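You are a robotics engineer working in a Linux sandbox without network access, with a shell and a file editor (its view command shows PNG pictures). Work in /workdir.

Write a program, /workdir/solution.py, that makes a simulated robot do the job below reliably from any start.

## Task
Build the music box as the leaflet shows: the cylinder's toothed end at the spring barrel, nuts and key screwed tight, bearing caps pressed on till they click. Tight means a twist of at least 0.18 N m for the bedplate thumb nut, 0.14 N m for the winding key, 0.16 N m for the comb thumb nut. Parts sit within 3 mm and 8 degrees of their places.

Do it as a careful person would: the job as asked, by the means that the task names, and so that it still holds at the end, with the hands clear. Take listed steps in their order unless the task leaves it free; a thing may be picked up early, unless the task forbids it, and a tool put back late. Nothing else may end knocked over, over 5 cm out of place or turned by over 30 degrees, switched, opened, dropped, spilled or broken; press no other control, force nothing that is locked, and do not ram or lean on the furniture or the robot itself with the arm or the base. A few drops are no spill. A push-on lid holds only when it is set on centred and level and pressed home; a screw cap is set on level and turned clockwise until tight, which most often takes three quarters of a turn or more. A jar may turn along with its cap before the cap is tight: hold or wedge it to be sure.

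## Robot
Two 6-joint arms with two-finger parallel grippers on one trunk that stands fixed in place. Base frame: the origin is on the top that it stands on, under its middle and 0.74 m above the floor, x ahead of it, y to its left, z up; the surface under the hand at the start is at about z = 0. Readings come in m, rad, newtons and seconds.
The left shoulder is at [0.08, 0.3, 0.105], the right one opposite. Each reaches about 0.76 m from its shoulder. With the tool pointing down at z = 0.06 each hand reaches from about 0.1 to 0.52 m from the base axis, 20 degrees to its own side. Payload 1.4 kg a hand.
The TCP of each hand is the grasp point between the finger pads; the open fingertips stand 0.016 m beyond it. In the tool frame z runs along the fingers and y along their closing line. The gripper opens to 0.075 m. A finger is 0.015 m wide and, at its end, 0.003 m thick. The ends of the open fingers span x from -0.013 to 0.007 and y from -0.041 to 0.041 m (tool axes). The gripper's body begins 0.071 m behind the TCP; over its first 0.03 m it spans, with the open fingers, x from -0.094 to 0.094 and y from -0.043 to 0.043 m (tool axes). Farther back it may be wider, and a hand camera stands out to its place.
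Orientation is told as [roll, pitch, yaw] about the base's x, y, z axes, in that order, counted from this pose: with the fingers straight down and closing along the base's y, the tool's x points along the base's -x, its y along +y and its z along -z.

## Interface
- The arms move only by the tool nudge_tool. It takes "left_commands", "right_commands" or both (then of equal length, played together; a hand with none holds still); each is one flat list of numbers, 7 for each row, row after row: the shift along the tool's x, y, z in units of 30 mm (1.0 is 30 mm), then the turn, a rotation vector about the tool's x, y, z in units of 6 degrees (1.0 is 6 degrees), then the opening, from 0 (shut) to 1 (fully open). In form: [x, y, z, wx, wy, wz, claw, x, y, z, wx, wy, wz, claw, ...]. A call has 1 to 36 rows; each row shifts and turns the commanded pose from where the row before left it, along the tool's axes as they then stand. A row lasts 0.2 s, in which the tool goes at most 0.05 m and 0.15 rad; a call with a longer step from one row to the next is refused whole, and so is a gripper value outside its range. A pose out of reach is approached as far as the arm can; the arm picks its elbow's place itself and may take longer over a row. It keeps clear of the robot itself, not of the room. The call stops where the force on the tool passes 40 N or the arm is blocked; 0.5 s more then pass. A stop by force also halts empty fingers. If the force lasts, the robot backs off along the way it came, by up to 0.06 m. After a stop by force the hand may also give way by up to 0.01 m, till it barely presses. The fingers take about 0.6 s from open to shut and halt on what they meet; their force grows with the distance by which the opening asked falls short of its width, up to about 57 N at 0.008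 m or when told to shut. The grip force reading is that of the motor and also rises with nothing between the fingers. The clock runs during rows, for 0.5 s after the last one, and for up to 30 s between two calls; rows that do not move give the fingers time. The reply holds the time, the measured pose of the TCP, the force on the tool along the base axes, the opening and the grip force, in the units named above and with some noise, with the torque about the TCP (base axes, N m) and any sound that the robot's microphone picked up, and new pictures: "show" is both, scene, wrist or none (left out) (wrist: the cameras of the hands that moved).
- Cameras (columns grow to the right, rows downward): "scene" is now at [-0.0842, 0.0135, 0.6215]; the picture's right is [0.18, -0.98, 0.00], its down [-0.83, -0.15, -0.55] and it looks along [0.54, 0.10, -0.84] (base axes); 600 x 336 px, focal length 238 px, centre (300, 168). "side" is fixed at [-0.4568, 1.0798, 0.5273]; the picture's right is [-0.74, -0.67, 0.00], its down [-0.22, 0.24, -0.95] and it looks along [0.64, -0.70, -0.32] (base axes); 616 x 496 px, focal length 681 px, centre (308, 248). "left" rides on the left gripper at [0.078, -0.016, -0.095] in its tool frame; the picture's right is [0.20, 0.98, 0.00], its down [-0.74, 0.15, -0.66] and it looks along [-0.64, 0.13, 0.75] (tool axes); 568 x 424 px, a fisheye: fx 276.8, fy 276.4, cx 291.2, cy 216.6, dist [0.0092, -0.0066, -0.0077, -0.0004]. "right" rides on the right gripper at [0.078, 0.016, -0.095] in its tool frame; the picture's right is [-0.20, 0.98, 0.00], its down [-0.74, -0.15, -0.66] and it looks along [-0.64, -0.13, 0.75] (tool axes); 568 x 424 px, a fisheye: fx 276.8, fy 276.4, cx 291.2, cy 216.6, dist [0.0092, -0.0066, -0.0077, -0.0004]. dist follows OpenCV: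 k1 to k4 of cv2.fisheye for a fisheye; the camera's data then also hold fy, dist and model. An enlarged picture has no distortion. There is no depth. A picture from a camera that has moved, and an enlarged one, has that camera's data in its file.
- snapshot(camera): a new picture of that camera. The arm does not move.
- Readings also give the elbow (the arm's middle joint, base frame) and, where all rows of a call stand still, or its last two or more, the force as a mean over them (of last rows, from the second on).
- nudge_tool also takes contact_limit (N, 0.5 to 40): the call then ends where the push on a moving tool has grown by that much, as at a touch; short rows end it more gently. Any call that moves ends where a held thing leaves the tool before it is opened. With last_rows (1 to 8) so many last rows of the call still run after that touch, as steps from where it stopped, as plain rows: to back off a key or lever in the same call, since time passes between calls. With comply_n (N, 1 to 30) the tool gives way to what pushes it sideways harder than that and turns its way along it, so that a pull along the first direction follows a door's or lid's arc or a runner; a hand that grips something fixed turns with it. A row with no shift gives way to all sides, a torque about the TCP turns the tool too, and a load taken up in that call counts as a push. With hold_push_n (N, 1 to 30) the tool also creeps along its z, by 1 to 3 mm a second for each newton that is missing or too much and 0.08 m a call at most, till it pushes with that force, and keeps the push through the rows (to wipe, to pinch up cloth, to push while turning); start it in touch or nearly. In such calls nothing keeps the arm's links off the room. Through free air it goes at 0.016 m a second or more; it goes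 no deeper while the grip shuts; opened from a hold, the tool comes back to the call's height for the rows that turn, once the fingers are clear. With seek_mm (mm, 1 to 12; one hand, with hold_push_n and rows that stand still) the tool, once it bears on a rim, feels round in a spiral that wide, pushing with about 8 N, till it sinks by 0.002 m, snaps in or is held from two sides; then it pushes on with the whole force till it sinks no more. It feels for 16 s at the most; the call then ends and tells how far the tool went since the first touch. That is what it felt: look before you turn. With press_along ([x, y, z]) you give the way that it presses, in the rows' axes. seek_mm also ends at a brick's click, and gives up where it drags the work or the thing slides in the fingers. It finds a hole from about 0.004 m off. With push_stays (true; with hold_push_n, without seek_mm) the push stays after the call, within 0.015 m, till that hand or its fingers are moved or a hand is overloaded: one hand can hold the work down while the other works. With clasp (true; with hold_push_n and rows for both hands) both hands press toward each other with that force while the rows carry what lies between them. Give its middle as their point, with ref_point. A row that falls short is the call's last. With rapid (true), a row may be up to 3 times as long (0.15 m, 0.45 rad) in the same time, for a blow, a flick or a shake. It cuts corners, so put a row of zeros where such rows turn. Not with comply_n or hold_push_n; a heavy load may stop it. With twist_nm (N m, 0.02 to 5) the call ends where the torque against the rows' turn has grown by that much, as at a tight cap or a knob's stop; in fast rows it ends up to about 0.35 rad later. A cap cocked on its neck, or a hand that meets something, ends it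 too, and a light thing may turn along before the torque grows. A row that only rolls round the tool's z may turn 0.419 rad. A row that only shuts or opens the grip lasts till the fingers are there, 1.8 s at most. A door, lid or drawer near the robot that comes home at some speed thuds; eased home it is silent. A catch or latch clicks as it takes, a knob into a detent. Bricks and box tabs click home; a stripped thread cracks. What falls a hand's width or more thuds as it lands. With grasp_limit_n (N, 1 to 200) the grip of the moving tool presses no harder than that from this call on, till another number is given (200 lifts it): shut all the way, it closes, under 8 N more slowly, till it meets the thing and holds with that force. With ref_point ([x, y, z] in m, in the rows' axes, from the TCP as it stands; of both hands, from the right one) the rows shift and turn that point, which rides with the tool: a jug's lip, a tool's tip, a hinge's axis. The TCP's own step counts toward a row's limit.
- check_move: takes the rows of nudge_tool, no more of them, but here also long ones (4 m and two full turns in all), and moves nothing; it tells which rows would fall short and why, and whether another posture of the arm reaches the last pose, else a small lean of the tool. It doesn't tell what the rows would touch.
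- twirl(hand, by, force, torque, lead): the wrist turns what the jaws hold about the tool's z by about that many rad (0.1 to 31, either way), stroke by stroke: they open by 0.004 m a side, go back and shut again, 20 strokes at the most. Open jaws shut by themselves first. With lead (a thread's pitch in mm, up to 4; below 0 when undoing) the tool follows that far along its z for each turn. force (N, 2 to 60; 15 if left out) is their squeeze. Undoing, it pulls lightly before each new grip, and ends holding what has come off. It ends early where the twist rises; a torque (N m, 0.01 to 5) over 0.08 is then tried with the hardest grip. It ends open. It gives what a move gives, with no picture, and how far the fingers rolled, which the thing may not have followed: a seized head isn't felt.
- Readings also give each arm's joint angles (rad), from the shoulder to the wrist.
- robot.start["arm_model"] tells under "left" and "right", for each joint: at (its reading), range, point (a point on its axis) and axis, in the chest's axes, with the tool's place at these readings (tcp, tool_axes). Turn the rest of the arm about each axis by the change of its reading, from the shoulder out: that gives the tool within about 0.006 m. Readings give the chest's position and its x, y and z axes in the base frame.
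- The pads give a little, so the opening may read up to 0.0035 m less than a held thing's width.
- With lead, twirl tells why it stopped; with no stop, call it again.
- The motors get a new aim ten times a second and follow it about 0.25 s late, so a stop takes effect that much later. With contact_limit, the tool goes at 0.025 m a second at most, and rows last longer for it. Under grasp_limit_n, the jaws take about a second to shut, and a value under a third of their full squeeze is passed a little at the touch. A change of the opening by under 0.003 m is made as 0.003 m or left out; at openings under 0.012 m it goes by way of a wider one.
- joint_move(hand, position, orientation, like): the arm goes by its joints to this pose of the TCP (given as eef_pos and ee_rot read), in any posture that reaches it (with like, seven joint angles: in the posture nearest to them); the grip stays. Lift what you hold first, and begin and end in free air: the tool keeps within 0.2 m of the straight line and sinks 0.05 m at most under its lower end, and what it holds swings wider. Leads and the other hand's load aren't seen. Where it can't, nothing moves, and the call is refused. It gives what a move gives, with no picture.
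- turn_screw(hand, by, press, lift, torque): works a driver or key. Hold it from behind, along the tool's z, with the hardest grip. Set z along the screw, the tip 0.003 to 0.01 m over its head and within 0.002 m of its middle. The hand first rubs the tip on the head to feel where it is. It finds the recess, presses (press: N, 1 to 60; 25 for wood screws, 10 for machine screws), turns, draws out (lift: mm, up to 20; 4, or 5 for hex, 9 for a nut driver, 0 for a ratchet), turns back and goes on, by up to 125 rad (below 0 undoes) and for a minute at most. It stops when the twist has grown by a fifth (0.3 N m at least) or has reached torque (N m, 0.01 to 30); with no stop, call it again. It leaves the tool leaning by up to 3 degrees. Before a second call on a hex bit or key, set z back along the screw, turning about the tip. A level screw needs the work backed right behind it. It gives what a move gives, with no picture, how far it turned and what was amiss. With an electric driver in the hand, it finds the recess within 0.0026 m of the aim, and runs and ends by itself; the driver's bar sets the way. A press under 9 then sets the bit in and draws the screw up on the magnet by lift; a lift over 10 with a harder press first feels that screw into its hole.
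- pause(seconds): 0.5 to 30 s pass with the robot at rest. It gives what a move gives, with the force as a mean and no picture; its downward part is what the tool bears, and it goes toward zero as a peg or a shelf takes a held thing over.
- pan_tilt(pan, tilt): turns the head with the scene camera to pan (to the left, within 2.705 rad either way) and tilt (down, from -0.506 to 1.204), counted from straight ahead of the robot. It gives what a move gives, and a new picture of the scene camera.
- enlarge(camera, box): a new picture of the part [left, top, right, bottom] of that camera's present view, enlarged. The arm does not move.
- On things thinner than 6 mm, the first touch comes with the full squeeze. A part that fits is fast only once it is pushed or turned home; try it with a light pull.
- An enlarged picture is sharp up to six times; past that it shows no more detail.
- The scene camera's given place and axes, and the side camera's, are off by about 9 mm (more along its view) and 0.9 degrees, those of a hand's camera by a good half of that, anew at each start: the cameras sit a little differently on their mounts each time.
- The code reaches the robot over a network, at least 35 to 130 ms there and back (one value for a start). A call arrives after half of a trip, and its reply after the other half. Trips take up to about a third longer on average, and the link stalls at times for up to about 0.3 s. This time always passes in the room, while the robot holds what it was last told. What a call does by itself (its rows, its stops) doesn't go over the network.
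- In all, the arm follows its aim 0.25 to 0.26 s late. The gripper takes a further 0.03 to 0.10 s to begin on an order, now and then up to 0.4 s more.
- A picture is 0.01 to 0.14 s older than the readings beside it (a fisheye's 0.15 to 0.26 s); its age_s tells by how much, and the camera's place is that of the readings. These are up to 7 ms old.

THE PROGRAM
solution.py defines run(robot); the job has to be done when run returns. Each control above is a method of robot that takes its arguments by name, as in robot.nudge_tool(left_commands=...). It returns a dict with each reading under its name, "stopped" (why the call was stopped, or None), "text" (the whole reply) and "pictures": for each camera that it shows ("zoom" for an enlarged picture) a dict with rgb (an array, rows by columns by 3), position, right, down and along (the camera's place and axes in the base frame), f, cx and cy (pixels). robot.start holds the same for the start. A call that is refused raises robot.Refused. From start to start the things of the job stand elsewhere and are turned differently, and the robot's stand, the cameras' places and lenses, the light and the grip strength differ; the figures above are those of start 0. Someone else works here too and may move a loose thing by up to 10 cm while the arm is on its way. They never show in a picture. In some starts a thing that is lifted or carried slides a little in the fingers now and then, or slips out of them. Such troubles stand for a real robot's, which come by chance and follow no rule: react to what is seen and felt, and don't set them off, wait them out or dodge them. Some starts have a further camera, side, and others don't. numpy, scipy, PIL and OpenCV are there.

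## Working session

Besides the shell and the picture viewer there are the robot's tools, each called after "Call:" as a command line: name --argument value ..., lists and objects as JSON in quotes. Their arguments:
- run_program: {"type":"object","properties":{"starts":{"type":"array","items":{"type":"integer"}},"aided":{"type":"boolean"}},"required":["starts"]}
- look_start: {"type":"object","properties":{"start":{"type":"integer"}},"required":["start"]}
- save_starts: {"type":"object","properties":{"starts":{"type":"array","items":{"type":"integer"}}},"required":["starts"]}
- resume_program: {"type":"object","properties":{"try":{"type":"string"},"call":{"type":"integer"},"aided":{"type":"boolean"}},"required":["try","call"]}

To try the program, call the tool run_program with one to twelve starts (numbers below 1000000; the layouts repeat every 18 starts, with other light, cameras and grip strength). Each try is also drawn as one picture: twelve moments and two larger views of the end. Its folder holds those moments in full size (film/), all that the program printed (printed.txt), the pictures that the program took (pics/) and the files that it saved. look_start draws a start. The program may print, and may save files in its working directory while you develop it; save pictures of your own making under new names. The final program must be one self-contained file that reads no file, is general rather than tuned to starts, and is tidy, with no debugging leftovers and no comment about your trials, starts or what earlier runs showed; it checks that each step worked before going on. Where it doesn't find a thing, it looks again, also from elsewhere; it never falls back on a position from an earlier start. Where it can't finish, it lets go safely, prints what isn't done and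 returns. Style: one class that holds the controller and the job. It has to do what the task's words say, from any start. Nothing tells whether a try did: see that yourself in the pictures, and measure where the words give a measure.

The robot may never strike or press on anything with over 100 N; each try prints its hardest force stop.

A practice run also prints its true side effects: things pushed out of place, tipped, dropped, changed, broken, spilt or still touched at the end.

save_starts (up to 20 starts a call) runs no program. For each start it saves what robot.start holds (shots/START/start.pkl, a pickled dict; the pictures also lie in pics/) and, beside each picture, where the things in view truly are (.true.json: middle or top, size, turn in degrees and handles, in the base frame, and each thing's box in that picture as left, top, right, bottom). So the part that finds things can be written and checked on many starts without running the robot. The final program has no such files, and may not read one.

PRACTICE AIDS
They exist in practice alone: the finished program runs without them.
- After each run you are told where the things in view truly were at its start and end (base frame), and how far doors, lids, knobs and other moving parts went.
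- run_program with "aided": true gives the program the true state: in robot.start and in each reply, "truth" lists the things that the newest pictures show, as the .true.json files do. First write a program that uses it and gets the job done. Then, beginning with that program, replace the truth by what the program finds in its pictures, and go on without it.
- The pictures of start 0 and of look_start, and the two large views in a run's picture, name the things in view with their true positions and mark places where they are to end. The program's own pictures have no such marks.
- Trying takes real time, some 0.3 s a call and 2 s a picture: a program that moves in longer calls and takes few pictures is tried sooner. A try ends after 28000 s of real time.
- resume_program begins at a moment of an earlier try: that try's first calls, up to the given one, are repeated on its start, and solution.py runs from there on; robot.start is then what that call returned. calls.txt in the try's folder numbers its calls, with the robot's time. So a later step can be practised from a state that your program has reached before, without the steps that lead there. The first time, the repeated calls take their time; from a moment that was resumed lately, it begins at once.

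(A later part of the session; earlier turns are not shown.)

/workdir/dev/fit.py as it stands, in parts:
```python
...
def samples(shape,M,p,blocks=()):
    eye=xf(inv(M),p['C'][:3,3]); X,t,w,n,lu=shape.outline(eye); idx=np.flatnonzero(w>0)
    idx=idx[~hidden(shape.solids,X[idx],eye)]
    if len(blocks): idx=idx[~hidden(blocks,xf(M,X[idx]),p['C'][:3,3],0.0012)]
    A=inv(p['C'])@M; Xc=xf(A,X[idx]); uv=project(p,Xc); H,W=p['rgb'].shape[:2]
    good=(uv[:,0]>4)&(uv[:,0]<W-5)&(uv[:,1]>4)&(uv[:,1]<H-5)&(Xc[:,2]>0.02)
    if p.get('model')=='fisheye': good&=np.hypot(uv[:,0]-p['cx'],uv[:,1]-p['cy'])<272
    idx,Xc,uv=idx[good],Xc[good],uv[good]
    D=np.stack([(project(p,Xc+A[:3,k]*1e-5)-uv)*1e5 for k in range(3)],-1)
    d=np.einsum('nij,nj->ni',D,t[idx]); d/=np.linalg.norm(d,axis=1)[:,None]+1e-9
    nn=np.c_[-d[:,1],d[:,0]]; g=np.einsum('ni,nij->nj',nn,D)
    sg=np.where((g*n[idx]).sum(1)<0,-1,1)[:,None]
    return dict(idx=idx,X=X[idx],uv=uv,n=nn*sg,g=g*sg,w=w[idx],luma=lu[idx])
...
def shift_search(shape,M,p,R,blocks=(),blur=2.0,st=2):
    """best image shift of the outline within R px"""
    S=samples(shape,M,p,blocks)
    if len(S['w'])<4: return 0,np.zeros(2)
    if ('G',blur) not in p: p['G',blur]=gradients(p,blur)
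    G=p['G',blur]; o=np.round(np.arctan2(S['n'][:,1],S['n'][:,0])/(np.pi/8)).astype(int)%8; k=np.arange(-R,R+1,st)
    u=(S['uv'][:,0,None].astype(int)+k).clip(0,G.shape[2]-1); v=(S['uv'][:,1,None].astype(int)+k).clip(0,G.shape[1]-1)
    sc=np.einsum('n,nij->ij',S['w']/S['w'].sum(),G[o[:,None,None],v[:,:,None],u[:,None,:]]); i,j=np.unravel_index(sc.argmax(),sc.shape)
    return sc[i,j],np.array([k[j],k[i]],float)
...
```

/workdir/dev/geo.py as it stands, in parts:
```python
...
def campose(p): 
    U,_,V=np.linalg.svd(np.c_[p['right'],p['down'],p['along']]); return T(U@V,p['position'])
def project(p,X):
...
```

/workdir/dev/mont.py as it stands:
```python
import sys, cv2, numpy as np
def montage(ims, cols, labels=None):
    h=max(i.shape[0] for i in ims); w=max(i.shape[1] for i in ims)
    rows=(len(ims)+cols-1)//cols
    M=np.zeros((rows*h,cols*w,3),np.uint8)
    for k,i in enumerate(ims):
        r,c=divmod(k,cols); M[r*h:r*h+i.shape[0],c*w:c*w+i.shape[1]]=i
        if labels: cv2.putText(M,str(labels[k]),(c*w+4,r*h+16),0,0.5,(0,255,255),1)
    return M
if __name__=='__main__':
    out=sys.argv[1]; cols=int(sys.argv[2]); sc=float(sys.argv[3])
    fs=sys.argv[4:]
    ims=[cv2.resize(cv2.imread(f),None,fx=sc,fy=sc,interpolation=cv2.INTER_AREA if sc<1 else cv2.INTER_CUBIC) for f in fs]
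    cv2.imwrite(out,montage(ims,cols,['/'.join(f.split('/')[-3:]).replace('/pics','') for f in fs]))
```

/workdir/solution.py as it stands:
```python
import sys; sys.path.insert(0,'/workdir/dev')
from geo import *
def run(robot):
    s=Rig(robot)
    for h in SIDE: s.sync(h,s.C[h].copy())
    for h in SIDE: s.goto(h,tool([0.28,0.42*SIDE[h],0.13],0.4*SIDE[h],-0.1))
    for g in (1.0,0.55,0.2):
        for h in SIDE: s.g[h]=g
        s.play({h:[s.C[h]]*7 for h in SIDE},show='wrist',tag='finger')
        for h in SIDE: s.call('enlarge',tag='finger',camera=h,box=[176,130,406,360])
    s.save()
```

```bash
mkdir -p /workdir/src; cd /workdir; cat > src/00_head.py <<'E'
"""Builds the music box with two arms.

Every part is found by fitting its outline to the pictures. The same fits feed one Kalman filter that learns how the
arms and cameras differ from their readings. A planner chooses hand, grip and lean for each part, and sets the part
down in between where one grip cannot do. Each step is checked by eye and by feel, and repeated if it did not take.

Lengths are in m, except in the models, which are drawn in mm. A pose is a 4 x 4 matrix.
"""
import itertools
from types import SimpleNamespace as Record

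import cv2
import numpy as np
from scipy.spatial import ConvexHull
from scipy.spatial.transform import Rotation

E
cat > src/10_geo.py <<'E'
# ---------------------------------------------------------------------------------------------------- poses

X, Y, Z = AXES = np.eye(3)
MM = 1e-3
DOWN = np.diag([-1.0, 1.0, -1.0])


def turn(vector):
    return cv2.Rodrigues(np.asarray(vector, float))[0]


def turn_vector(R):
    return Rotation.from_matrix(R).as_rotvec()


def pose(R=AXES, p=(0, 0, 0)):
    M = np.eye(4)
    M[:3, :3], M[:3, 3] = R, p
    return M


def at(x=0, y=0, z=0, yaw=0.0):
    """A pose from a place in mm and a turn about z."""
    return pose(turn(Z * yaw), np.array([x, y, z]) * MM)


def inv(M):
    return pose(M[:3, :3].T, -M[:3, :3].T @ M[:3, 3])


def apply(M, points):
    return np.asarray(points, float) @ M[:3, :3].T + M[:3, 3]


def shifted(M, step):
    return pose(M[:3, :3], M[:3, 3] + step)


def nudged(M, twist):
    """M shifted and turned along its own axes."""
    return M @ pose(turn(twist[3:]), twist[:3])


def gap(A, B):
    """The twist that takes A to B, along the axes of A."""
    D = inv(A) @ B
    return np.r_[D[:3, 3], turn_vector(D[:3, :3])]


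def adjoint(M):
    """Carries a twist from the frame M into the frame that M is given in."""
    R, out = M[:3, :3], np.zeros((6, 6))
    out[:3, :3] = out[3:, 3:] = R
    out[:3, 3:] = np.cross(M[:3, 3], R.T).T
    return out


def unit(v):
    return v / (np.linalg.norm(v, axis=-1, keepdims=True) + 1e-12)


def heading(angle):
    return np.array([np.cos(angle), np.sin(angle), 0.0])


def spread(*sigmas):
    return np.diag(np.square(np.hstack(sigmas)))


# ---------------------------------------------------------------------------------------------------- arms

SIDE = {'left': 1, 'right': -1}
WRIST_TO_TCP = np.array([0.044, 0.0, 0.1663])
JOINT_LOW = np.array([-2.5, -1.53, 0.45, -1.53, -1.53, -2.05])
JOINT_HIGH = np.array([2.5, 2.05, 3.05, 1.53, 1.53, 2.05])


def arm_foot(hand):
    return np.array([0.06, 0.3 * SIDE[hand], 0.0])


def forward(hand, q):
    """The tool's pose, a point on each joint's axis, and those axes."""
    swing, foot = turn(Z * q[0]), arm_foot(hand)
    shoulder = foot + swing @ [0.02, 0, 0.105]
    elbow = shoulder + swing @ turn(Y * q[1]) @ [0, 0, 0.264]
    knuckle = elbow + swing @ turn(Y * (q[1] + q[2] - np.pi / 2)) @ [0.245, 0, 0.06]
    pitched = swing @ turn(Y * (q[1] + q[2] + q[3] - np.pi))
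    wrist = knuckle - 0.074 * pitched[:, 2]
    tilted = pitched @ turn(X * q[4])
    R = tilted @ turn(Z * q[5]) @ DOWN
    points = np.array([foot, shoulder, elbow, knuckle, wrist, wrist])
    axes = np.array([Z, swing[:, 1], swing[:, 1], swing[:, 1], pitched[:, 0], tilted[:, 2]])
    return pose(R, wrist + R @ WRIST_TO_TCP), points, axes


def jacobian(hand, q):
    """The tool's twist, along its own axes, for a turn of each joint."""
    G, points, axes = forward(hand, q)
    return np.vstack([(np.cross(axes, G[:3, 3] - points) @ G[:3, :3]).T, (axes @ G[:3, :3]).T])


def inverse(hand, G):
    """The joint angles for one tool pose or a stack of them; nan where it is out of reach."""
    R = G[..., :3, :3]
    wrist = G[..., :3, 3] - R @ WRIST_TO_TCP - arm_foot(hand)
    swing = np.arctan2(wrist[..., 1], wrist[..., 0])
    M, c, s = R @ DOWN, np.cos(swing)[..., None], np.sin(swing)[..., None]
    out, across = c * M[..., 0, :] + s * M[..., 1, :], c * M[..., 1, :] - s * M[..., 0, :]
    pitch = np.arctan2(out[..., 2], M[..., 2, 2])
    x = np.hypot(wrist[..., 0], wrist[..., 1]) + 0.074 * np.sin(pitch) - 0.02
    z = wrist[..., 2] + 0.074 * np.cos(pitch) - 0.105
    upper, fore = 0.264, np.hypot(0.245, 0.06)
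    cosine = (x * x + z * z - upper ** 2 - fore ** 2) / (2 * upper * fore)
    bend = np.arccos(np.where(np.abs(cosine) <= 1, cosine, np.nan))
    lift = np.arctan2(x, z) - np.arctan2(fore * np.sin(bend), upper + fore * np.cos(bend))
    elbow = bend + np.arctan2(0.06, 0.245)
    return np.stack([swing, lift, elbow, pitch + np.pi - lift - elbow, np.arcsin(np.clip(-across[..., 2], -1, 1)),
                     np.arctan2(across[..., 0], across[..., 1])], -1)


def joint_room(q):
    """How far the joints are from their limits; below zero where they are past them."""
    return np.nan_to_num(np.minimum(q - JOINT_LOW, JOINT_HIGH - q), nan=-1.0).min(-1)


def tool_pose(place, yaw, lean=0.0):
    """Fingers down with the camera behind them as seen along yaw; lean tips them toward yaw."""
    return pose(turn(Z * yaw) @ turn(-Y * lean) @ DOWN, place)


def read_pose(reply, hand):
    return pose(Rotation.from_euler('xyz', reply[hand + '_ee_rot']).as_matrix() @ DOWN, reply[hand + '_eef_pos'])


E
cat > src/20_shapes.py <<'E'
# ---------------------------------------------------------------------------------------------------- shapes
# A shape has convex solids, as rows of planes, and samples along its edges. A sample holds its place, its direction,
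# the normals of its two faces, the radius of its rounding, its weights as an outline and as a crease, and how much
# brightness counts beside colour. A sample on a turned surface has no faces: it holds its place on the axis, the axis,
# the slope of the surface and the radius, and finds its own place for each view.


def shape(edges=(), solids=()):
    return Record(edges=np.vstack([np.zeros((0, 16)), *edges]), solids=list(solids))


def join(*pieces):
    return shape([piece.edges for piece in pieces], [solid for piece in pieces for solid in piece.solids])


def placed(piece, M):
    edges, R, p = piece.edges.copy(), M[:3, :3], M[:3, 3]
    faced = edges[:, 6:9].any(1)
    edges[:, 0:3], edges[:, 3:6] = apply(M, edges[:, 0:3]), edges[:, 3:6] @ R.T
    edges[faced, 6:12] = (edges[faced, 6:12].reshape(-1, 3) @ R.T).reshape(-1, 6)
    return shape([edges], [np.c_[s[:, :3] @ R.T, s[:, 3] + s[:, :3] @ R.T @ p] for s in piece.solids])


def samples(points, along, face, other_face, rounding, outline, crease, luma=1.0):
    columns = [points * MM, along, face, other_face, np.multiply(rounding, MM), outline, crease, luma]
    return np.hstack([np.broadcast_to(c, (len(points), k)) for c, k in zip(columns, (3, 3, 3, 3, 1, 1, 1, 1))])


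def hull(points):
    planes = np.unique(ConvexHull(np.array(points) * MM).equations.round(6), axis=0)
    return shape(solids=[planes * [1, 1, 1, -1]])


def line(start, end, face, other_face, outline=1.0, crease=0.0, rounding=0.0, count=6):
    start, end = np.array(start, float), np.array(end, float)
    points = start + np.outer((np.arange(count) + 0.5) / count, end - start)
    return shape([samples(points, unit(end - start), unit(np.array(face)), unit(np.array(other_face)),
                          rounding, outline, crease)])


def box(low, high, counts=(0, 0, 0), rounding=0.0, outline=1.0, crease=0.0, foot=1.0):
    low, high = np.array(low, float), np.array(high, float)
    middle, half = (low + high) / 2, (high - low) / 2 - rounding
    pieces = [shape(solids=[np.vstack([np.c_[AXES, high * MM], np.c_[-AXES, -low * MM]])])]
    for a, first, second in itertools.product(range(3), (1, -1), (1, -1)):
        face, other_face = first * AXES[(a + 1) % 3], second * AXES[(a + 2) % 3]
        centre, reach = middle + (face + other_face) * half, AXES[a] * half
        weight = outline * (foot if (face + other_face)[2] < 0 else 1.0)
        if counts[a]:
            pieces.append(line(centre - reach, centre + reach, face, other_face, weight, crease, rounding, counts[a]))
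    return join(*pieces)


def rim(radius, z, count=24, rounding=0.0, outline=1.0, crease=1.0, up=1, hole=False):
    """The round edge of a face that looks up or down."""
    out = np.array([heading(a) for a in (np.arange(count) + 0.5) * 2 * np.pi / count])
    side = -1 if hole else 1
    points = out * (radius - side * rounding) + Z * (z - up * rounding)
    return shape([samples(points, np.cross(Z, out), Z * up, out * side, rounding, outline, crease)])


def turned(profile, count=4, outline=1.0, luma=1.0):
    """A convex solid of revolution about z from its (radius, z) profile, listed upward."""
    edges = []
    for ((r0, z0), (r1, z1)), side in itertools.product(zip(profile, profile[1:]), (1, -1)):
        share = (np.arange(count) + 0.5) / max(count, 1)
        edges.append(samples(np.outer(z0 + (z1 - z0) * share, Z), Z, 0, [(r0 - r1) / (z1 - z0), side, 0],
                             (r0 + (r1 - r0) * share)[:, None], outline, 0, luma))
    ring = [heading(a) for a in np.arange(10) * np.pi / 5]
    return shape(edges, hull([r * out + Z * z for r, z in profile for out in ring]).solids)


def rod(radius, z0, z1, count=4, outline=1.0, luma=1.0):
    return turned([(radius, z0), (radius, z1)], count, outline, luma)


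def outline_of(piece, eye):
    """Where the samples lie as seen from eye, their directions, their outward normals and their weights."""
    E = piece.edges
    points, along, face, other_face = E[:, 0:3].copy(), E[:, 3:6].copy(), E[:, 6:9], E[:, 9:12]
    sight = eye - points
    view = unit(sight)
    front, other_front = (face * view).sum(1) > 0, (other_face * view).sum(1) > 0
    across = np.cross(along, view)
    normal = unit(across) * np.where(((face + other_face) * across).sum(1) < 0, -1, 1)[:, None]
    crease = front & other_front
    normal[crease] = unit(face + other_face)[crease]
    weight = np.where(crease, E[:, 14], E[:, 13]) * (front | other_front) * (np.linalg.norm(across, axis=1) > 0.2)
    smooth = ~face.any(1)
    points[~smooth] += normal[~smooth] * E[~smooth, 12:13]
    axis, slope, side, radius = along[smooth], E[smooth, 9], E[smooth, 10], E[smooth, 12]
    rise = (sight[smooth] * axis).sum(1)
    flat = sight[smooth] - axis * rise[:, None]
    cosine = (radius - slope * rise) / (np.linalg.norm(flat, axis=1) + 1e-9)
    sine = side * np.sqrt(1 - np.clip(cosine, -1, 1) ** 2)
    out = unit(flat) * cosine[:, None] + np.cross(axis, unit(flat)) * sine[:, None]
    points[smooth] += out * radius[:, None]
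    normal[smooth] = unit(out + axis * slope[:, None])
    along[smooth] = unit(np.cross(normal[smooth], eye - points[smooth]))
    weight[smooth] = E[smooth, 13] * (np.abs(cosine) < 0.995)
    return points, along, normal, weight


def hidden(solids, points, eye, margin):
    """Which points have a solid, grown by margin, between them and the eye."""
    out, sight = np.zeros(len(points), bool), eye - points
    for solid in solids:
        rate = sight @ solid[:, :3].T
        share = (solid[:, 3] + margin - points @ solid[:, :3].T) / np.where(np.abs(rate) < 1e-12, 1e-12, rate)
        out |= np.where(rate < 0, share, 0).max(1).clip(0, None) < np.where(rate < 0, 1, share).min(1).clip(None, 1)
    return out


def clearance(solids, points):
    """About how far each point lies outside the solids."""
    out = np.full(points.shape[:-1], 1.0)
    for solid in solids:
        out = np.minimum(out, (points @ solid[:, :3].T - solid[:, 3]).max(-1))
    return out


E
cat > src/30_vision.py <<'E'
# ---------------------------------------------------------------------------------------------------- pictures


def camera_pose(picture):
    U, _, V = np.linalg.svd(np.c_[picture['right'], picture['down'], picture['along']])
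    return pose(U @ V, picture['position'])


def make_view(picture):
    lab = cv2.cvtColor(np.asarray(picture['rgb'], np.float32) / 255, cv2.COLOR_RGB2Lab)
    return Record(rgb=picture['rgb'], lab=cv2.GaussianBlur(lab * np.float32([1, 1.5, 1]), (0, 0), 0.8),
                  focus=np.array([picture['f'], picture.get('fy', picture['f'])]),
                  centre=np.array([picture['cx'], picture['cy']]), size=np.array(lab.shape[1::-1]),
                  bend=picture['dist'] if picture.get('model') == 'fisheye' else None, slopes={})


def fisheye_gain(view, angle):
    return np.polyval([*view.bend[::-1], 1.0], angle * angle)


def project(view, points):
    """Pixels of points that are given in the camera's frame."""
    if view.bend is None:
        return view.centre + view.focus * points[..., :2] / np.maximum(points[..., 2:], 1e-6)
    radius = np.linalg.norm(points[..., :2], axis=-1, keepdims=True) + 1e-12
    angle = np.arctan2(radius, points[..., 2:])
    return view.centre + view.focus * points[..., :2] * angle * fisheye_gain(view, angle) / radius


def rays(view, pixels):
    flat = (pixels - view.centre) / view.focus
    radius = np.linalg.norm(flat, axis=-1, keepdims=True) + 1e-12
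    angle = np.arctan(radius) if view.bend is None else radius
    for _ in range(0 if view.bend is None else 6):
        angle = radius / fisheye_gain(view, angle)
    return np.concatenate([flat / radius * np.sin(angle), np.cos(angle)], -1)


def in_picture(view, points, border=5):
    pixels = project(view, points)
    inside = (pixels > border).all(-1) & (pixels < view.size - border) .all(-1) & (points[..., 2] > 0.02)
    return inside if view.bend is None else inside & (np.linalg.norm(pixels - view.centre, axis=-1) < 275 - border)


def visible_edges(piece, M, view, cover=()):
    """The samples that show of a shape at M; M and the covering solids are given in the camera's frame."""
    eye = inv(M)[:3, 3]
    points, along, normal, weight = outline_of(piece, eye)
    keep = np.flatnonzero((weight > 0) & in_picture(view, apply(M, points)))
    keep = keep[~hidden(piece.solids, points[keep], eye, -0.0003)]
    keep = keep[~hidden(cover, apply(M, points[keep]), np.zeros(3), 0.001)]
    seen = apply(M, points[keep])
    pixels = project(view, seen)
    rate = np.stack([(project(view, seen + M[:3, k] * 1e-5) - pixels) * 1e5 for k in range(3)], -1)
    across = unit(np.einsum('nij,nj->ni', rate, along[keep]))[:, ::-1] * [-1, 1]
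    gain = np.einsum('ni,nij->nj', across, rate)
    sign = np.where((gain * normal[keep]).sum(1) < 0, -1, 1)[:, None]
    return Record(index=keep, points=points[keep], pixels=pixels, across=across * sign, gain=gain * sign,
                  weight=weight[keep], luma=piece.edges[keep, 15])


def pick_colours(image, pixels):
    flat = (pixels.reshape(len(pixels), -1, 2) - 0.5).astype(np.float32)
    values = cv2.remap(image, flat, None, cv2.INTER_LINEAR, borderMode=cv2.BORDER_REPLICATE)
    return values.reshape(pixels.shape[:-1] + image.shape[2:])


def match_edges(view, edges, reach):
    """How far across each sample the picture has an edge, within reach pixels, and how clear that edge is."""
    steps = np.arange(-reach - 2, reach + 3)
    along = edges.across[:, ::-1] * [1, -1]
    strips = pick_colours(view.lab, edges.pixels[:, None, None] + edges.across[:, None, None] * steps[:, None]
                          + along[:, None, None] * np.array([-1.5, 0, 1.5])[:, None, None])
    strips[..., 0] *= edges.luma[:, None, None]
    mean = strips.mean(1)
    slope = np.linalg.norm(mean[:, 2:] - mean[:, :-2], axis=-1) / 2
    grain = np.linalg.norm(strips[:, 2, 2:-2] - strips[:, 0, 2:-2], axis=-1) / 3
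    middle = slope[:, 1:-1]
    peaks = (middle >= slope[:, :-2]) & (middle > slope[:, 2:]) & (middle > 1.5 * grain) & (middle > 0.7)
    score = peaks * middle / (middle + 4) * np.exp(-0.5 * (steps[2:-2] / (0.9 * reach)) ** 2)
    best, row = score.argmax(1), np.arange(len(score))
    before, peak, after = slope[row, best], slope[row, best + 1], slope[row, best + 2]
    fine = np.clip(0.5 * (before - after) / np.minimum(before - 2 * peak + after, -1e-6), -0.5, 0.5)
    return steps[2:-2][best] + fine, (score[row, best] > 0) * peak / (peak + 4)


def fit_pose(piece, views, expected, doubt, cover=(), start=None, reaches=(10, 6, 4, 3, 2, 2)):
    """Fits a shape's pose in the camera's frame to its edges in the views; doubt is the covariance of expected."""
    M, prior = expected if start is None else start, np.linalg.inv(doubt)
    for reach in reaches:
        found = [(edges, *match_edges(view, edges, reach)) for view in views
                 for edges in [visible_edges(piece, M, view, cover)] if len(edges.weight)]
        if not found:
            return Record(pose=M, share=0.0, count=0.0, information=np.zeros((6, 6)), pull=np.zeros(6))
        J = np.vstack([np.c_[e.gain, np.cross(e.points, e.gain)] for e, _, _ in found])
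        offset, clear = np.hstack([f[1] for f in found]), np.hstack([f[2] for f in found])
        weight, away, step = np.hstack([f[0].weight for f in found]), gap(expected, M), np.zeros(6)
        for scale in (1.0, 0.6, 0.4, 0.3):
            trust = weight * clear / (1 + ((offset - J @ step) / max(scale * reach, 0.6)) ** 2) ** 2
            trust /= max(1.0, reach / 3) ** 2
            information = J.T @ (J * trust[:, None])
            step = np.linalg.solve(information + prior, J.T @ (trust * offset) - prior @ away)
        M, left = nudged(M, step), offset - J @ step
    share = (weight * (clear > 0.15) * (np.abs(left) < 1.2)).sum() / weight.sum()
    return Record(pose=M, share=share, count=weight.sum(), information=information, pull=J.T @ (trust * left))


def edge_strengths(view, blur):
    """For eight directions, how much of an edge each pixel is."""
    if blur not in view.slopes:
        soft = cv2.GaussianBlur(view.lab, (0, 0), blur)
        dx, dy = (cv2.Sobel(soft, -1, *order, scale=blur / 8) for order in ((1, 0), (0, 1)))
        xx, xy, yy = (dx * dx).sum(-1), (dx * dy).sum(-1), (dy * dy).sum(-1)
        slopes = np.array([np.sqrt(np.abs(c * c * xx + 2 * c * s * xy + s * s * yy), dtype=np.float32)
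                           for c, s, _ in map(heading, np.arange(8) * np.pi / 8)])
        slopes = np.maximum(slopes - np.roll(slopes, 4, 0), 0)
        view.slopes[blur] = slopes / (slopes + 4)
    return view.slopes[blur]


def slide_search(piece, M, view, reach, cover=(), blur=2.0):
    """Slides the outline over the picture by up to reach pixels; gives the best score and the pose that goes with it."""
    edges = visible_edges(piece, M, view, cover)
    if len(edges.weight) < 4:
        return 0.0, M
    steps = np.arange(-int(reach / blur), int(reach / blur) + 1) * blur
    way = np.round(np.arctan2(edges.across[:, 1], edges.across[:, 0]) * 8 / np.pi).astype(int) % 8
    u, v = ((edges.pixels[:, k, None] + steps).astype(int).clip(0, view.size[k] - 1) for k in (0, 1))
    score = np.einsum('n,nij->ij', edges.weight / edges.weight.sum(),
                      edge_strengths(view, blur)[way[:, None, None], v[:, :, None], u[:, None, :]])
    row, column = np.unravel_index(score.argmax(), score.shape)
    middle = apply(M, edges.points.mean(0))
    aim = rays(view, project(view, middle) + [steps[column], steps[row]])
    return score[row, column], pose(turn(np.cross(unit(middle), aim))) @ M


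E
cat > dev/lib.py <<'E'
"""dev access to the sources + tools"""
import glob, pickle, sys, os
for _f in sorted(glob.glob('/workdir/src/[0-3]*.py')): exec(compile(open(_f).read(),_f,'exec'))
from mont import montage
np.set_printoptions(precision=2,suppress=True,linewidth=170)
def load(run,e,cam):
    p=dict(e['pics'][cam]); p['rgb']=cv2.imread(run+'/'+p['file'])[...,::-1]; v=make_view(p); v.C=camera_pose(p); return v
def draw(view,items,cover=(),sc=1,im=None,crop=None):
    im=cv2.resize(np.ascontiguousarray(view.rgb[...,::-1]),None,fx=sc,fy=sc,interpolation=cv2.INTER_CUBIC) if im is None else im; allp=[]
    for k,(piece,M) in enumerate(items):
        S=visible_edges(piece,M,view,cover); col=[(0,0,255),(255,255,0),(255,0,255),(0,255,255)][k%4]; allp.append(S.pixels*sc)
        for (u,v),n in zip(S.pixels*sc-0.5,S.across): cv2.line(im,(int(16*(u-n[1]*1.5)),int(16*(v+n[0]*1.5))),(int(16*(u+n[1]*1.5)),int(16*(v-n[0]*1.5))),col,1,cv2.LINE_AA,4)
    if crop and len(allp[0]):
        c=(allp[0].min(0)+allp[0].max(0))/2; im=cv2.getRectSubPix(im,(crop,crop),(float(round(c[0]))+.5*(crop%2==0),float(round(c[1]))+.5*(crop%2==0)))
    return im
def bundle(make,par,free,groups,L=3,iters=3,verbose=True,psig=2.0):
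    """groups: Records with M (camera frame), M0, doubt, views, cover, optional arg. make(par,arg)."""
    par=dict(par); p0=dict(par); nf=len(free)
    for it in range(iters):
        per=[]; cache={}
        for g in groups:
            a=getattr(g,'arg',None)
            if a not in cache: cache[a]=(make(par,a),[make({**par,k:par[k]+0.02},a) for k in free])
            sh,var=cache[a]; Js=[];Jd=[];r=[];w=[]; eye=inv(g.M)[:3,3]; O=[outline_of(v,eye)[0] for v in var]
            for p in g.views:
                S=visible_edges(sh,g.M,p,g.cover)
                if len(S.weight)==0: continue
                d,q=match_edges(p,S,L)
                Jd.append(np.stack([((o[S.index]-S.points)*S.gain).sum(1)/0.02 for o in O],1)); Js.append(np.c_[S.gain,np.cross(S.points,S.gain)]); r.append(d); w.append(q*S.weight)
            per.append([np.vstack(Js),np.clip(np.vstack(Jd),-60,60),np.concatenate(r),np.concatenate(w),np.zeros(6)] if Js else [np.zeros((0,6)),np.zeros((0,nf)),np.zeros(0),np.zeros(0),np.zeros(6)])
        y=np.zeros(nf)
        for c in (L,L*0.5,max(0.6,L*0.25),max(0.6,L*0.15)):
            H=np.eye(nf)/psig**2; b=np.array([p0[k]-par[k] for k in free])/psig**2; keep=[]
            for g,(J,D,r,w,x) in zip(groups,per):
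                e=r-J@x-D@y; k=w/(1+(e/c)**2)**2; W0=np.linalg.inv(g.doubt); x0=gap(g.M0,g.M)
                A=np.linalg.inv(J.T@(J*k[:,None])+W0); B=J.T@(D*k[:,None]); a=J.T@(k*r)-W0@x0
                H+=D.T@(D*k[:,None])-B.T@A@B; b+=D.T@(k*r)-B.T@A@a; keep.append((A,B,a))
            y=np.linalg.solve(H,b)
            for q,(A,B,a) in zip(per,keep): q[4]=A@(a-B@y)
        for g,q in zip(groups,per): g.M=nudged(g.M,q[4]); e=q[2]-q[0]@q[4]-q[1]@y; g.share=((np.abs(e)<1.2)*(q[3]>0)).mean() if len(e) else 0
        for k,v in zip(free,y): par[k]+=v
    e=np.concatenate([(r-J@x-D@y)[w>0] for J,D,r,w,x in per]); sd=np.sqrt(np.diag(np.linalg.inv(H)))
    if verbose: print('mad %.2f'%np.median(np.abs(e)),' '.join('%s=%.2f(%.2f)'%(k,par[k],s) for k,s in zip(free,sd)))
    return par
E
cat > dev/finger.py <<'E'
from lib import *
PAR=dict(tz=16,tx=7,t0=2.8,t1=8,t2=16,t3=28,x1=7,x3=7,s0=-4,s1=-15,s2=-27,s3=-41,s4=-55,dy=0,dy3=0,ex=-3)
def fingers(d,width):
    out=[]
    for sg in (1,-1):
        P=lambda x,y,z:(x,sg*(width/2+y),z)
        O=[P(d['tx'],d['t0'],14.5),P(d['x1'],d['t1'],0),P(d['x1'],d['t2'],-18),P(d['x3'],d['t3'],-42)]
        S=[P(d[k],d['dy']+(d['dy3']-d['dy'])*(15-z)/57,z) for k,z in zip(('s0','s1','s2','s3','s4'),(15,6.5,-8,-23.5,-36))]
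        out+=[line(a,b,X,(0,sg,0.3),1,0,count=10) for a,b in zip(O,O[1:])]
        out+=[line(a,b,-sg*Y,(-1,0,1),1,0,count=8) for a,b in zip(S,S[1:])]
        out+=[line(P(d['tx'],d['dy'],14),P(d['x3'],d['dy3'],-42),X,-sg*Y,1,0.3,count=20)]
        out+=[line(P(d['tx'],0.7,d['tz']),P(d['tx'],2.3,d['tz']),X,Z,1,0,count=3)]
    return join(*out)
if __name__=='__main__':
    G=[]
    for run in ('runs/010_start3','runs/010_start4','runs/010_start5'):
        log=pickle.load(open(run+'/log.pkl','rb'))
        for h in SIDE:
            for i,e in enumerate(log):
                if e['tag']=='finger' and h in e['pics']:
                    v=load(run,e,h); z=load(run,log[i+1+(h=='right')],'zoom'); M0=inv(v.C)@read_pose(e,h); A=adjoint(inv(M0))
                    G.append(Record(M0=M0,M=M0,doubt=A@spread([.006]*3,[.008]*3)@A.T,views=[v,z],cover=(),arg=e[h+'_grip_width']*1e3,h=h))
    for g in G:
        sh=fingers(PAR,g.arg); s,M=slide_search(sh,g.M0,g.views[0],30)
        g.M=fit_pose(sh,g.views[:1],g.M0,g.doubt,start=M,reaches=(14,10,6,4)).pose
    par=PAR; free=[k for k in PAR if k not in('tz','tx')]
    for L in (16,10,6,4,3): par=bundle(fingers,par,free,G,L,2,L<5,4)
    for g in G: print(g.h,round(g.arg,1),round(g.share,2),gap(inv(g.M0),inv(g.M))*1e3)
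    cv2.imwrite('dev/m1.png',montage([draw(G[i].views[1],[(fingers(par,G[i].arg),G[i].M)]) for i in (0,4,8)],3)); pickle.dump(par,open('dev/fingerpar.pkl','wb'))
E
PYTHONPATH=dev python3 dev/finger.py
```

```text
Traceback (most recent call last):
  File "/workdir/dev/finger.py", line 1, in <module>
    from lib import *
  File "/workdir/dev/lib.py", line 3, in <module>
    for _f in sorted(glob.glob('/workdir/src/[0-3]*.py')): exec(compile(open(_f).read(),_f,'exec'))
                                                           ~~~~^^^^^^^^^^^^^^^^^^^^^^^^^^^^^^^^^^^^
  File "/workdir/src/00_head.py", line 12, in <module>
    import cv2
ModuleNotFoundError: No module named 'cv2'
```

View /workdir/dev/m1.png

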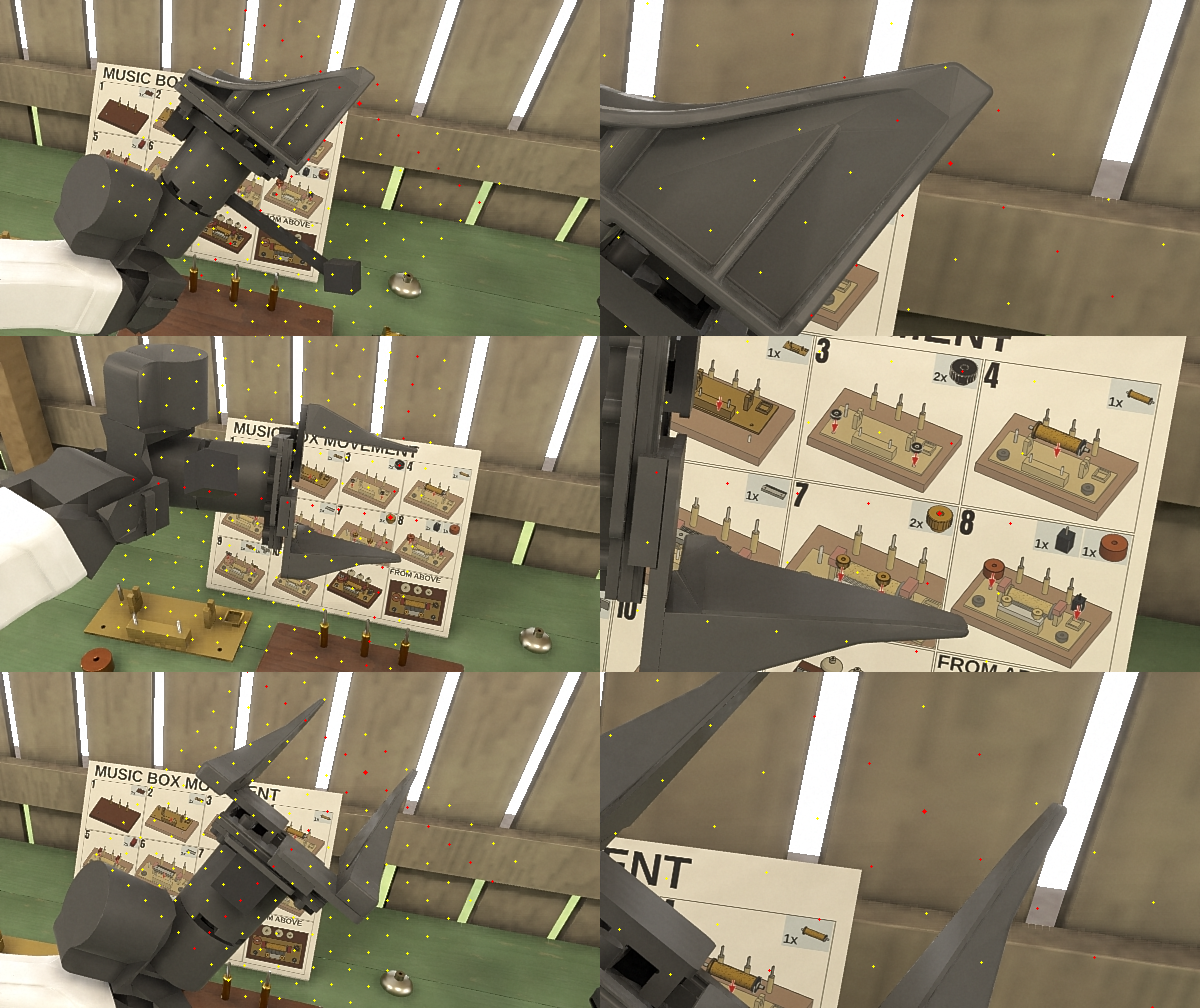

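```bash
cd /workdir; python3 dev/finger.py
```

```text
mad 0.17 t0=5.41(0.16) t1=8.02(0.16) t2=15.48(0.17) t3=25.47(0.22) x1=6.92(0.17) x3=7.03(0.27) s0=-14.64(0.39) s1=-22.65(0.34) s2=-35.71(0.33) s3=-49.70(0.38) s4=-61.19(0.60) dy=0.22(0.10) dy3=3.72(0.11) ex=-3.00(4.00)
mad 0.17 t0=5.44(0.16) t1=8.04(0.16) t2=15.50(0.17) t3=25.49(0.22) x1=6.94(0.17) x3=7.04(0.27) s0=-14.62(0.39) s1=-22.64(0.34) s2=-35.70(0.33) s3=-49.71(0.38) s4=-61.17(0.60) dy=0.23(0.10) dy3=3.73(0.11) ex=-3.00(4.00)
left 75.0 0.91 [ -0.8  -11.69  12.98   2.23  -3.29   2.61]
left 41.0 0.93 [ -0.86 -11.84  12.41   1.12  -3.22   3.75]
left 15.0 0.92 [ -1.19 -11.88  10.95   0.84  -0.98   1.13]
right 75.0 0.86 [ 4.21 -5.14  4.65  4.96  2.34 -3.64]
right 41.0 0.89 [ 4.06 -5.13  3.63  3.74  3.58 -1.98]
right 15.0 0.82 [ 4.21 -5.26  0.88 -0.28  3.22 -0.93]
left 74.9 0.9 [  1.63 -11.57  12.01   4.23  -1.75   4.12]
left 41.0 0.9 [  1.89 -11.87  10.95   1.09  -3.9    4.36]
left 14.8 0.91 [  1.75 -11.96  10.81   1.94  -1.75   2.79]
right 74.9 0.86 [-0.9  -6.65 -2.2   0.6  -5.53  3.19]
right 41.0 0.85 [-0.82 -6.45 -3.3  -1.13 -6.27  3.06]
right 14.8 0.38 [  0.95   1.48  -8.96  -2.61 -11.09   5.18]
left 75.0 0.82 [ -0.99  -3.9    3.1    6.15   4.55 -10.57]
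left 41.0 0.88 [ -1.15  -3.99   2.34   4.86   6.03 -11.15]
left 15.0 0.83 [ -1.59  -3.97  -0.49   1.14   7.58 -11.81]
right 75.0 0.85 [-5.87 -3.82 10.18  4.81  2.98  1.26]
right 41.0 0.84 [-6.49 -3.86  9.1   3.17  7.04  0.14]
right 15.0 0.82 [-6.51 -3.51  5.47  0.05  6.39 -0.16]
```

View /workdir/dev/m1.png

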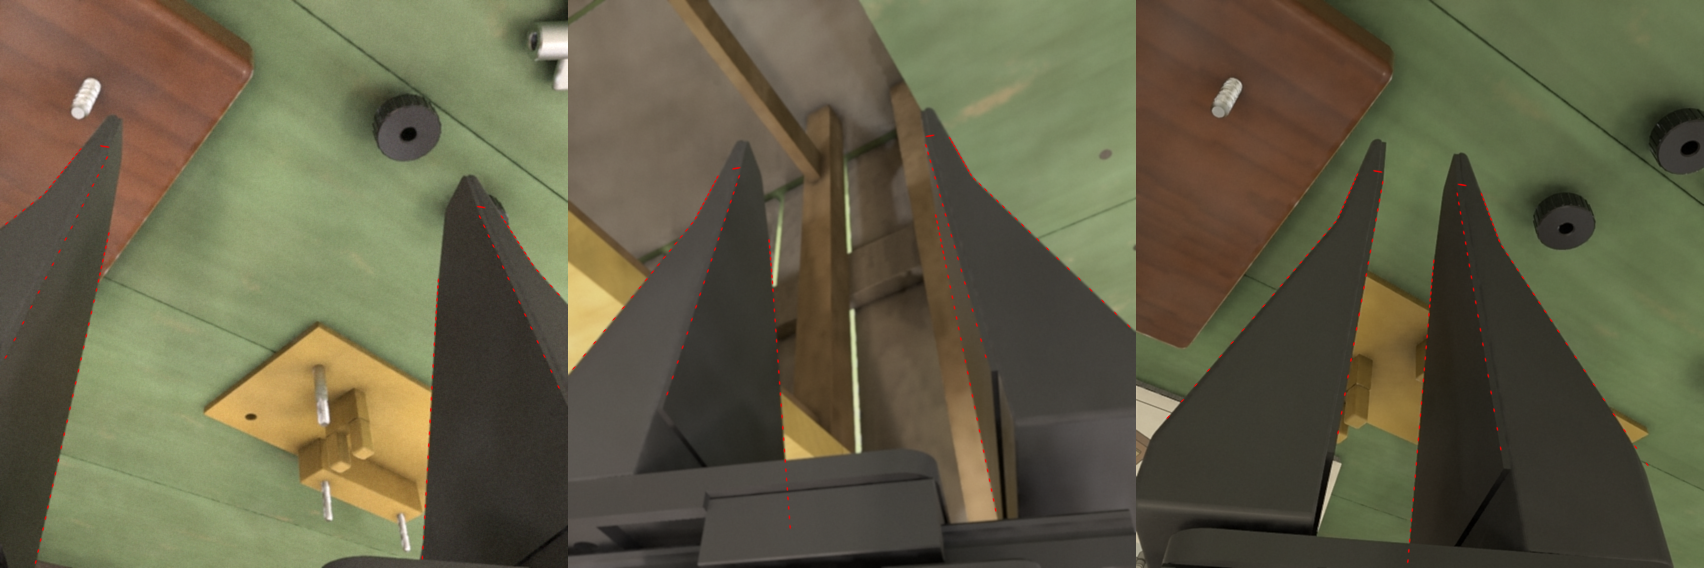

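```bash
cd /workdir; python3 - <<'E'
import re
s=open('dev/finger.py').read()
a=s.index('PAR='); b=s.index("if __name__")
s=s[:a]+'''PAR=dict(tz=16,tx=7,t0=2.8,t1=8.2,t3=26,z1=-9,s0=-4.5,s1=-14.6,s3=-45,zs=5.5,dy=-0.3,dy3=3.7,x1=7,x3=7)
def fingers(d,width):
    out=[]
    for sg in (1,-1):
        P=lambda x,y,z:(x,sg*(width/2+y),z)
        inner=lambda x,z:P(x,d['dy']+(d['dy3']-d['dy'])*(16-z)/66,z)
        O=[P(d['tx'],d['t0'],15),P(d['x1'],d['t1'],d['z1']),P(d['x3'],d['t3'],-50)]
        S=[inner(d['s0'],15),inner(d['s1'],d['zs']),inner(d['s3'],-28)]
        out+=[line(a,b,X,(0,sg,0.3),1,0,count=16) for a,b in zip(O,O[1:])]
        out+=[line(a,b,-sg*Y,(-1,0,1),1,0,count=k) for a,b,k in zip(S,S[1:],(10,16))]
        out+=[line(inner(d['tx'],14),inner(d['x3'],-40),X,-sg*Y,1,0.2,count=16)]
        out+=[line(P(d['tx'],0.6,d['tz']),P(d['tx'],1.8,d['tz']),X,Z,2,0,count=2)]
    return join(*out)
'''+s[b:]
s=s.replace("for i in (0,4,8)],3))","for i in (0,4,8)],3)[60:330])").replace("print(g.h,","print(g.h[0],")
open('dev/finger.py','w').write(s)
E
python3 dev/finger.py
```

```text
mad 0.18 t0=3.21(0.12) t1=7.85(0.15) t3=23.96(0.26) z1=-11.13(0.34) s0=-2.10(0.46) s1=-16.86(0.80) s3=-43.23(0.46) zs=2.47(0.84) dy=-0.37(0.10) dy3=3.14(0.13) x1=7.14(0.19) x3=7.39(0.31)
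mad 0.18 t0=3.20(0.12) t1=7.84(0.15) t3=23.98(0.26) z1=-11.12(0.34) s0=-2.05(0.47) s1=-16.83(0.80) s3=-43.26(0.46) zs=2.48(0.84) dy=-0.39(0.10) dy3=3.15(0.13) x1=7.14(0.19) x3=7.37(0.32)
l 75.0 0.92 [-0.56 -4.91  5.2  -0.35 -4.56  3.06]
l 41.0 0.94 [-0.69 -5.05  5.2  -0.63 -4.13  3.52]
l 15.0 0.95 [-0.81 -5.08  5.07 -0.55 -3.41  1.51]
r 75.0 0.94 [ 3.94  1.59 -3.13  2.43  3.92 -3.63]
r 41.0 0.92 [ 3.86  1.64 -3.88  1.39  4.56 -1.79]
r 15.0 0.92 [ 3.96  1.28 -3.8  -1.07  3.82 -1.17]
l 74.9 0.92 [ 1.78 -4.92  4.27  0.52 -2.66  3.98]
l 41.0 0.92 [ 2.06 -5.07  3.65 -0.73 -4.86  4.46]
l 14.8 0.96 [ 2.   -5.1   4.94  1.23 -3.74  2.79]
r 74.9 0.92 [ -1.5   -0.01 -10.02  -2.68  -1.94   2.02]
r 41.0 0.92 [ -1.15   0.22 -10.48  -3.37  -4.04   2.72]
r 14.8 0.42 [ -3.69  -0.34   8.03   2.71   7.32 -12.79]
l 75.0 0.87 [-0.49  2.77 -4.76  2.92  1.4  -9.55]
l 41.0 0.91 [ -0.79   2.68  -5.04   2.2    3.59 -10.47]
l 15.0 0.92 [ -1.08   2.77  -6.37   0.75   4.26 -10.71]
r 75.0 0.89 [-6.02  2.91  2.44  2.4   3.98  1.34]
r 41.0 0.86 [-6.55  3.    1.64  1.98  7.81  1.31]
r 15.0 0.86 [-6.47  3.09  0.2  -0.69  6.82 -0.04]
```

View /workdir/dev/m1.png

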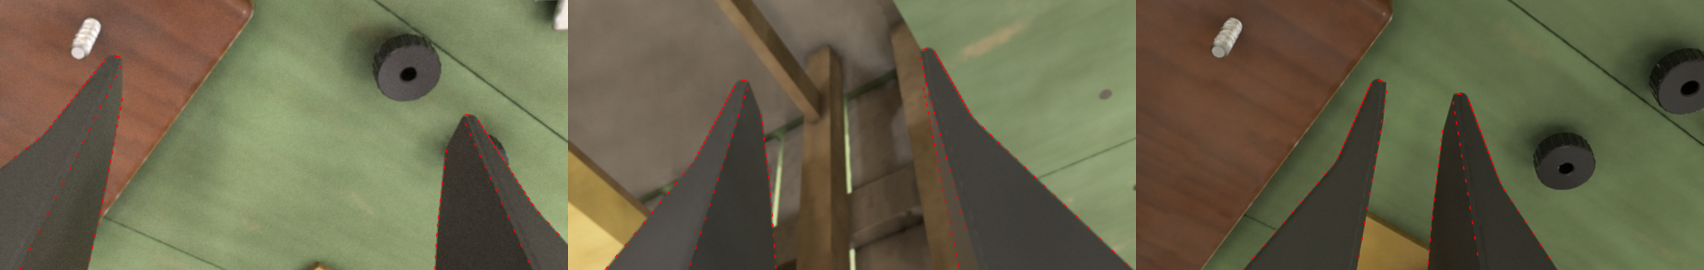

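```bash
cd /workdir; cat > dev/a8.py <<'E'
from lib import *; from finger import fingers
from scipy.optimize import least_squares
np.set_printoptions(precision=1)
D=pickle.load(open('dev/calib1.pkl','rb')); h='left'; par=pickle.load(open('dev/fingerpar.pkl','rb'))
def grav(q):
    M,P,A=forward(h,q)
    coms=[(1.4,(P[1]+P[2])/2),(1.0,(P[2]+P[3])/2),(0.45,P[3]*.5+P[4]*.5),(0.4,P[4]),(0.8,apply(M,[-0.04,0,-0.09]))]
    tau=np.zeros(6)
    for (m,c),k in zip(coms,[1,2,3,4,5]):
        for j in range(k+1): tau[j]+=A[j]@np.cross(c-P[j],[0,0,-9.81*m])
    return tau
out={}
for run,o in D.items():
    log=pickle.load(open(run+'/log.pkl','rb')); es=[e for e in log if e['tag']=='bed' and h in e['pics']][:6]; vs=[load(run,e,h) for e in es]
    M0=inv(vs[0].C)@read_pose(es[0],h); A=adjoint(inv(M0)); sh=fingers(par,75)
    f=fit_pose(sh,vs,M0,A@spread([.006]*3,[.008]*3)@A.T,start=slide_search(sh,M0,vs[0],30)[1],reaches=(14,10,6,4,3,2)); mount=inv(f.pose)
    print(run,'mount err',gap(inv(M0),mount)*1e3,f.share)
    RD=[g['C']@M0 for g in o]; Q=[inverse(h,G) for G in RD]; Qc=[inverse(h,g['cmd']) for g in o]; tau=[grav(q) for q in Q]
    out[run]=(o,mount,RD,Q,Qc,tau)
    for mode in ('off','off+mount','off+shift','off+shift+flex','off+flex','off+shift+lash','off+base','tcp'):
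        def res(x,pr=True):
            Bw=pose(turn(Z*(-np.pi/2+x[2])),np.array(o[0]['c'])+[x[0],x[1],x[3]]); m=nudged(mount,x[4:10]*('mount' in mode)); r=[]
            for g,q,qc,t,G in zip(o,Q,Qc,tau,RD):
                dq=x[10:16]+x[16:22]*t*('flex' in mode)+x[22:28]*np.tanh((qc-q)/0.004)*('lash' in mode)
                F=forward(h,q+dq)[0]
                if 'shift' in mode: F=shifted(F,turn(Z*q[0])@x[28:31])
                if 'base' in mode: F=pose(turn(x[31:34]),x[28:31])@F
                if 'tcp' in mode: F[:3,3]=G[:3,3]+turn(Z*q[0])@x[28:31]
                E=F@m@g['B']; r.append(np.r_[(E[:3,3]-Bw[:3,3])*1e3,turn_vector(E[:3,:3]@Bw[:3,:3].T)*1e3])
            r=np.array(r)
            return np.r_[(r/[1,1,1,4,4,4]).ravel(),x/np.r_[.0001,.0001,.005,.0003,[.005]*3,[.01]*3,[.08]*6,[.05]*6,[.02]*6,[.02]*6]] if pr else r
        f=least_squares(res,np.zeros(34),loss='linear'); r=res(f.x,False); x=f.x*1e3
        print('%-15s'%mode,'cost %.0f'%f.cost,'rms',np.sqrt((r[:42]**2).mean(0)),'off',x[10:16],*[y for k,y in (('mount',x[4:10]),('flex',x[16:22]),('lash',x[22:28]),('shift',x[28:31]),('base',x[28:34]),('tcp',x[28:31])) if k in mode])
pickle.dump(out,open('dev/calib2.pkl','wb'))
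E
python3 dev/a8.py
```

```text
runs/008_start10 mount err [  3.   -1.7 -10.8   4.3   5.1   0.8] 0.9429959100204499
off             cost 804 rms [1.9 3.8 3.5 5.5 3.8 3.7] off [  1.9  50.9 -46.5  57.3   1.3 -57.6]
off+mount       cost 676 rms [2.1 3.3 3.2 5.5 4.  3.7] off [  3.3  39.7 -55.4  77.1   0.8 -58.3] [-1.4 -2.8  5.7 -0.1 -1.   1.2]
off+shift       cost 520 rms [1.4 4.  0.7 5.4 3.5 3.7] off [  1.7  -1.8  14.5  49.8   1.7 -56.7] [15.  -0.   1.1]
off+shift+flex  cost 446 rms [1.2 3.5 0.9 7.  3.3 3.7] off [  0.8 -13.3   8.4  58.9   1.  -56.3] [  0.    0.7  -0.   11.9 -40.7  17.1] [16.7  0.3 -2.4]
off+flex        cost 549 rms [1.6 3.5 1.5 7.3 6.7 3.7] off [   1.7   70.8 -191.7   64.5    1.   -56.2] [ -0.   -2.7  25.2 -21.2 -39.6  15.1]
off+shift+lash  cost 374 rms [1.3 3.3 0.6 5.2 3.4 3.1] off [  0.5   2.2   9.   51.9   2.4 -53.9] [-6.1 -1.6 -0.7 -0.5 -1.5 -2.1] [14.1  0.8  0.7]
off+base        cost 192 rms [1.  1.6 0.7 5.3 3.5 3.7] off [ -2.1   1.3  14.7  50.5   2.1 -54.7] [15.  -0.4  0.9 -1.1 -3.8 -4.7]
tcp             cost 657 rms [1.8 3.9 2.5 5.4 3.6 3.7] off [  7.7  20.9  20.9  20.9   1.1 -58.9] [-1.   2.4 -3.2]
runs/008_start1 mount err [ 0.3 -2.6 -5.9  0.4  4.8  4.2] 0.940439672801636
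off             cost 616 rms [1.5 3.  3.3 3.7 3.  3.4] off [  3.9  47.6 -49.5  61.8  11.9  -6.6]
off+mount       cost 495 rms [1.5 2.5 2.9 3.8 3.4 3.3] off [  5.3  36.5 -47.4  69.7  11.1  -7.9] [-1.7 -0.9  4.1  0.9  0.1  1.3]
off+shift       cost 335 rms [1.2 3.1 0.9 3.6 2.7 3.4] off [ 3.5 -1.  -1.6 63.8 12.2 -4.1] [13.6  0.2 -3. ]
off+shift+flex  cost 292 rms [1.2 2.8 1.  4.4 2.8 3.2] off [  5.5 -16.4   3.2  72.2  11.1  -6.1] [ -0.    0.9  -1.7  12.5 -30.5  45.3] [15.8 -0.5 -7. ]
off+flex        cost 382 rms [1.3 2.8 1.4 5.2 6.4 3.2] off [   4.1   69.9 -172.    70.4   11.2   -6.3] [  0.   -2.4  20.4 -15.3 -30.1  33.4]
off+shift+lash  cost 225 rms [1.1 2.5 0.8 3.3 2.9 2.9] off [  5.2   4.5 -12.2  69.2  11.7  -6.8] [-5.1 -1.3 -0.6 -1.  -1.  -2.6] [12.4 -0.5 -4.1]
off+base        cost 153 rms [1.1 1.6 0.7 2.9 2.6 3.3] off [ 0.5  5.2  1.  63.1  5.7 -1.6] [ 14.8   0.4  -5.1   4.6 -10.   -4.4]
tcp             cost 475 rms [1.1 3.2 2.3 3.5 2.6 3.4] off [ 1.2 20.4 20.4 20.4 12.  -6.1] [-1.2  3.7 -4.1]
```

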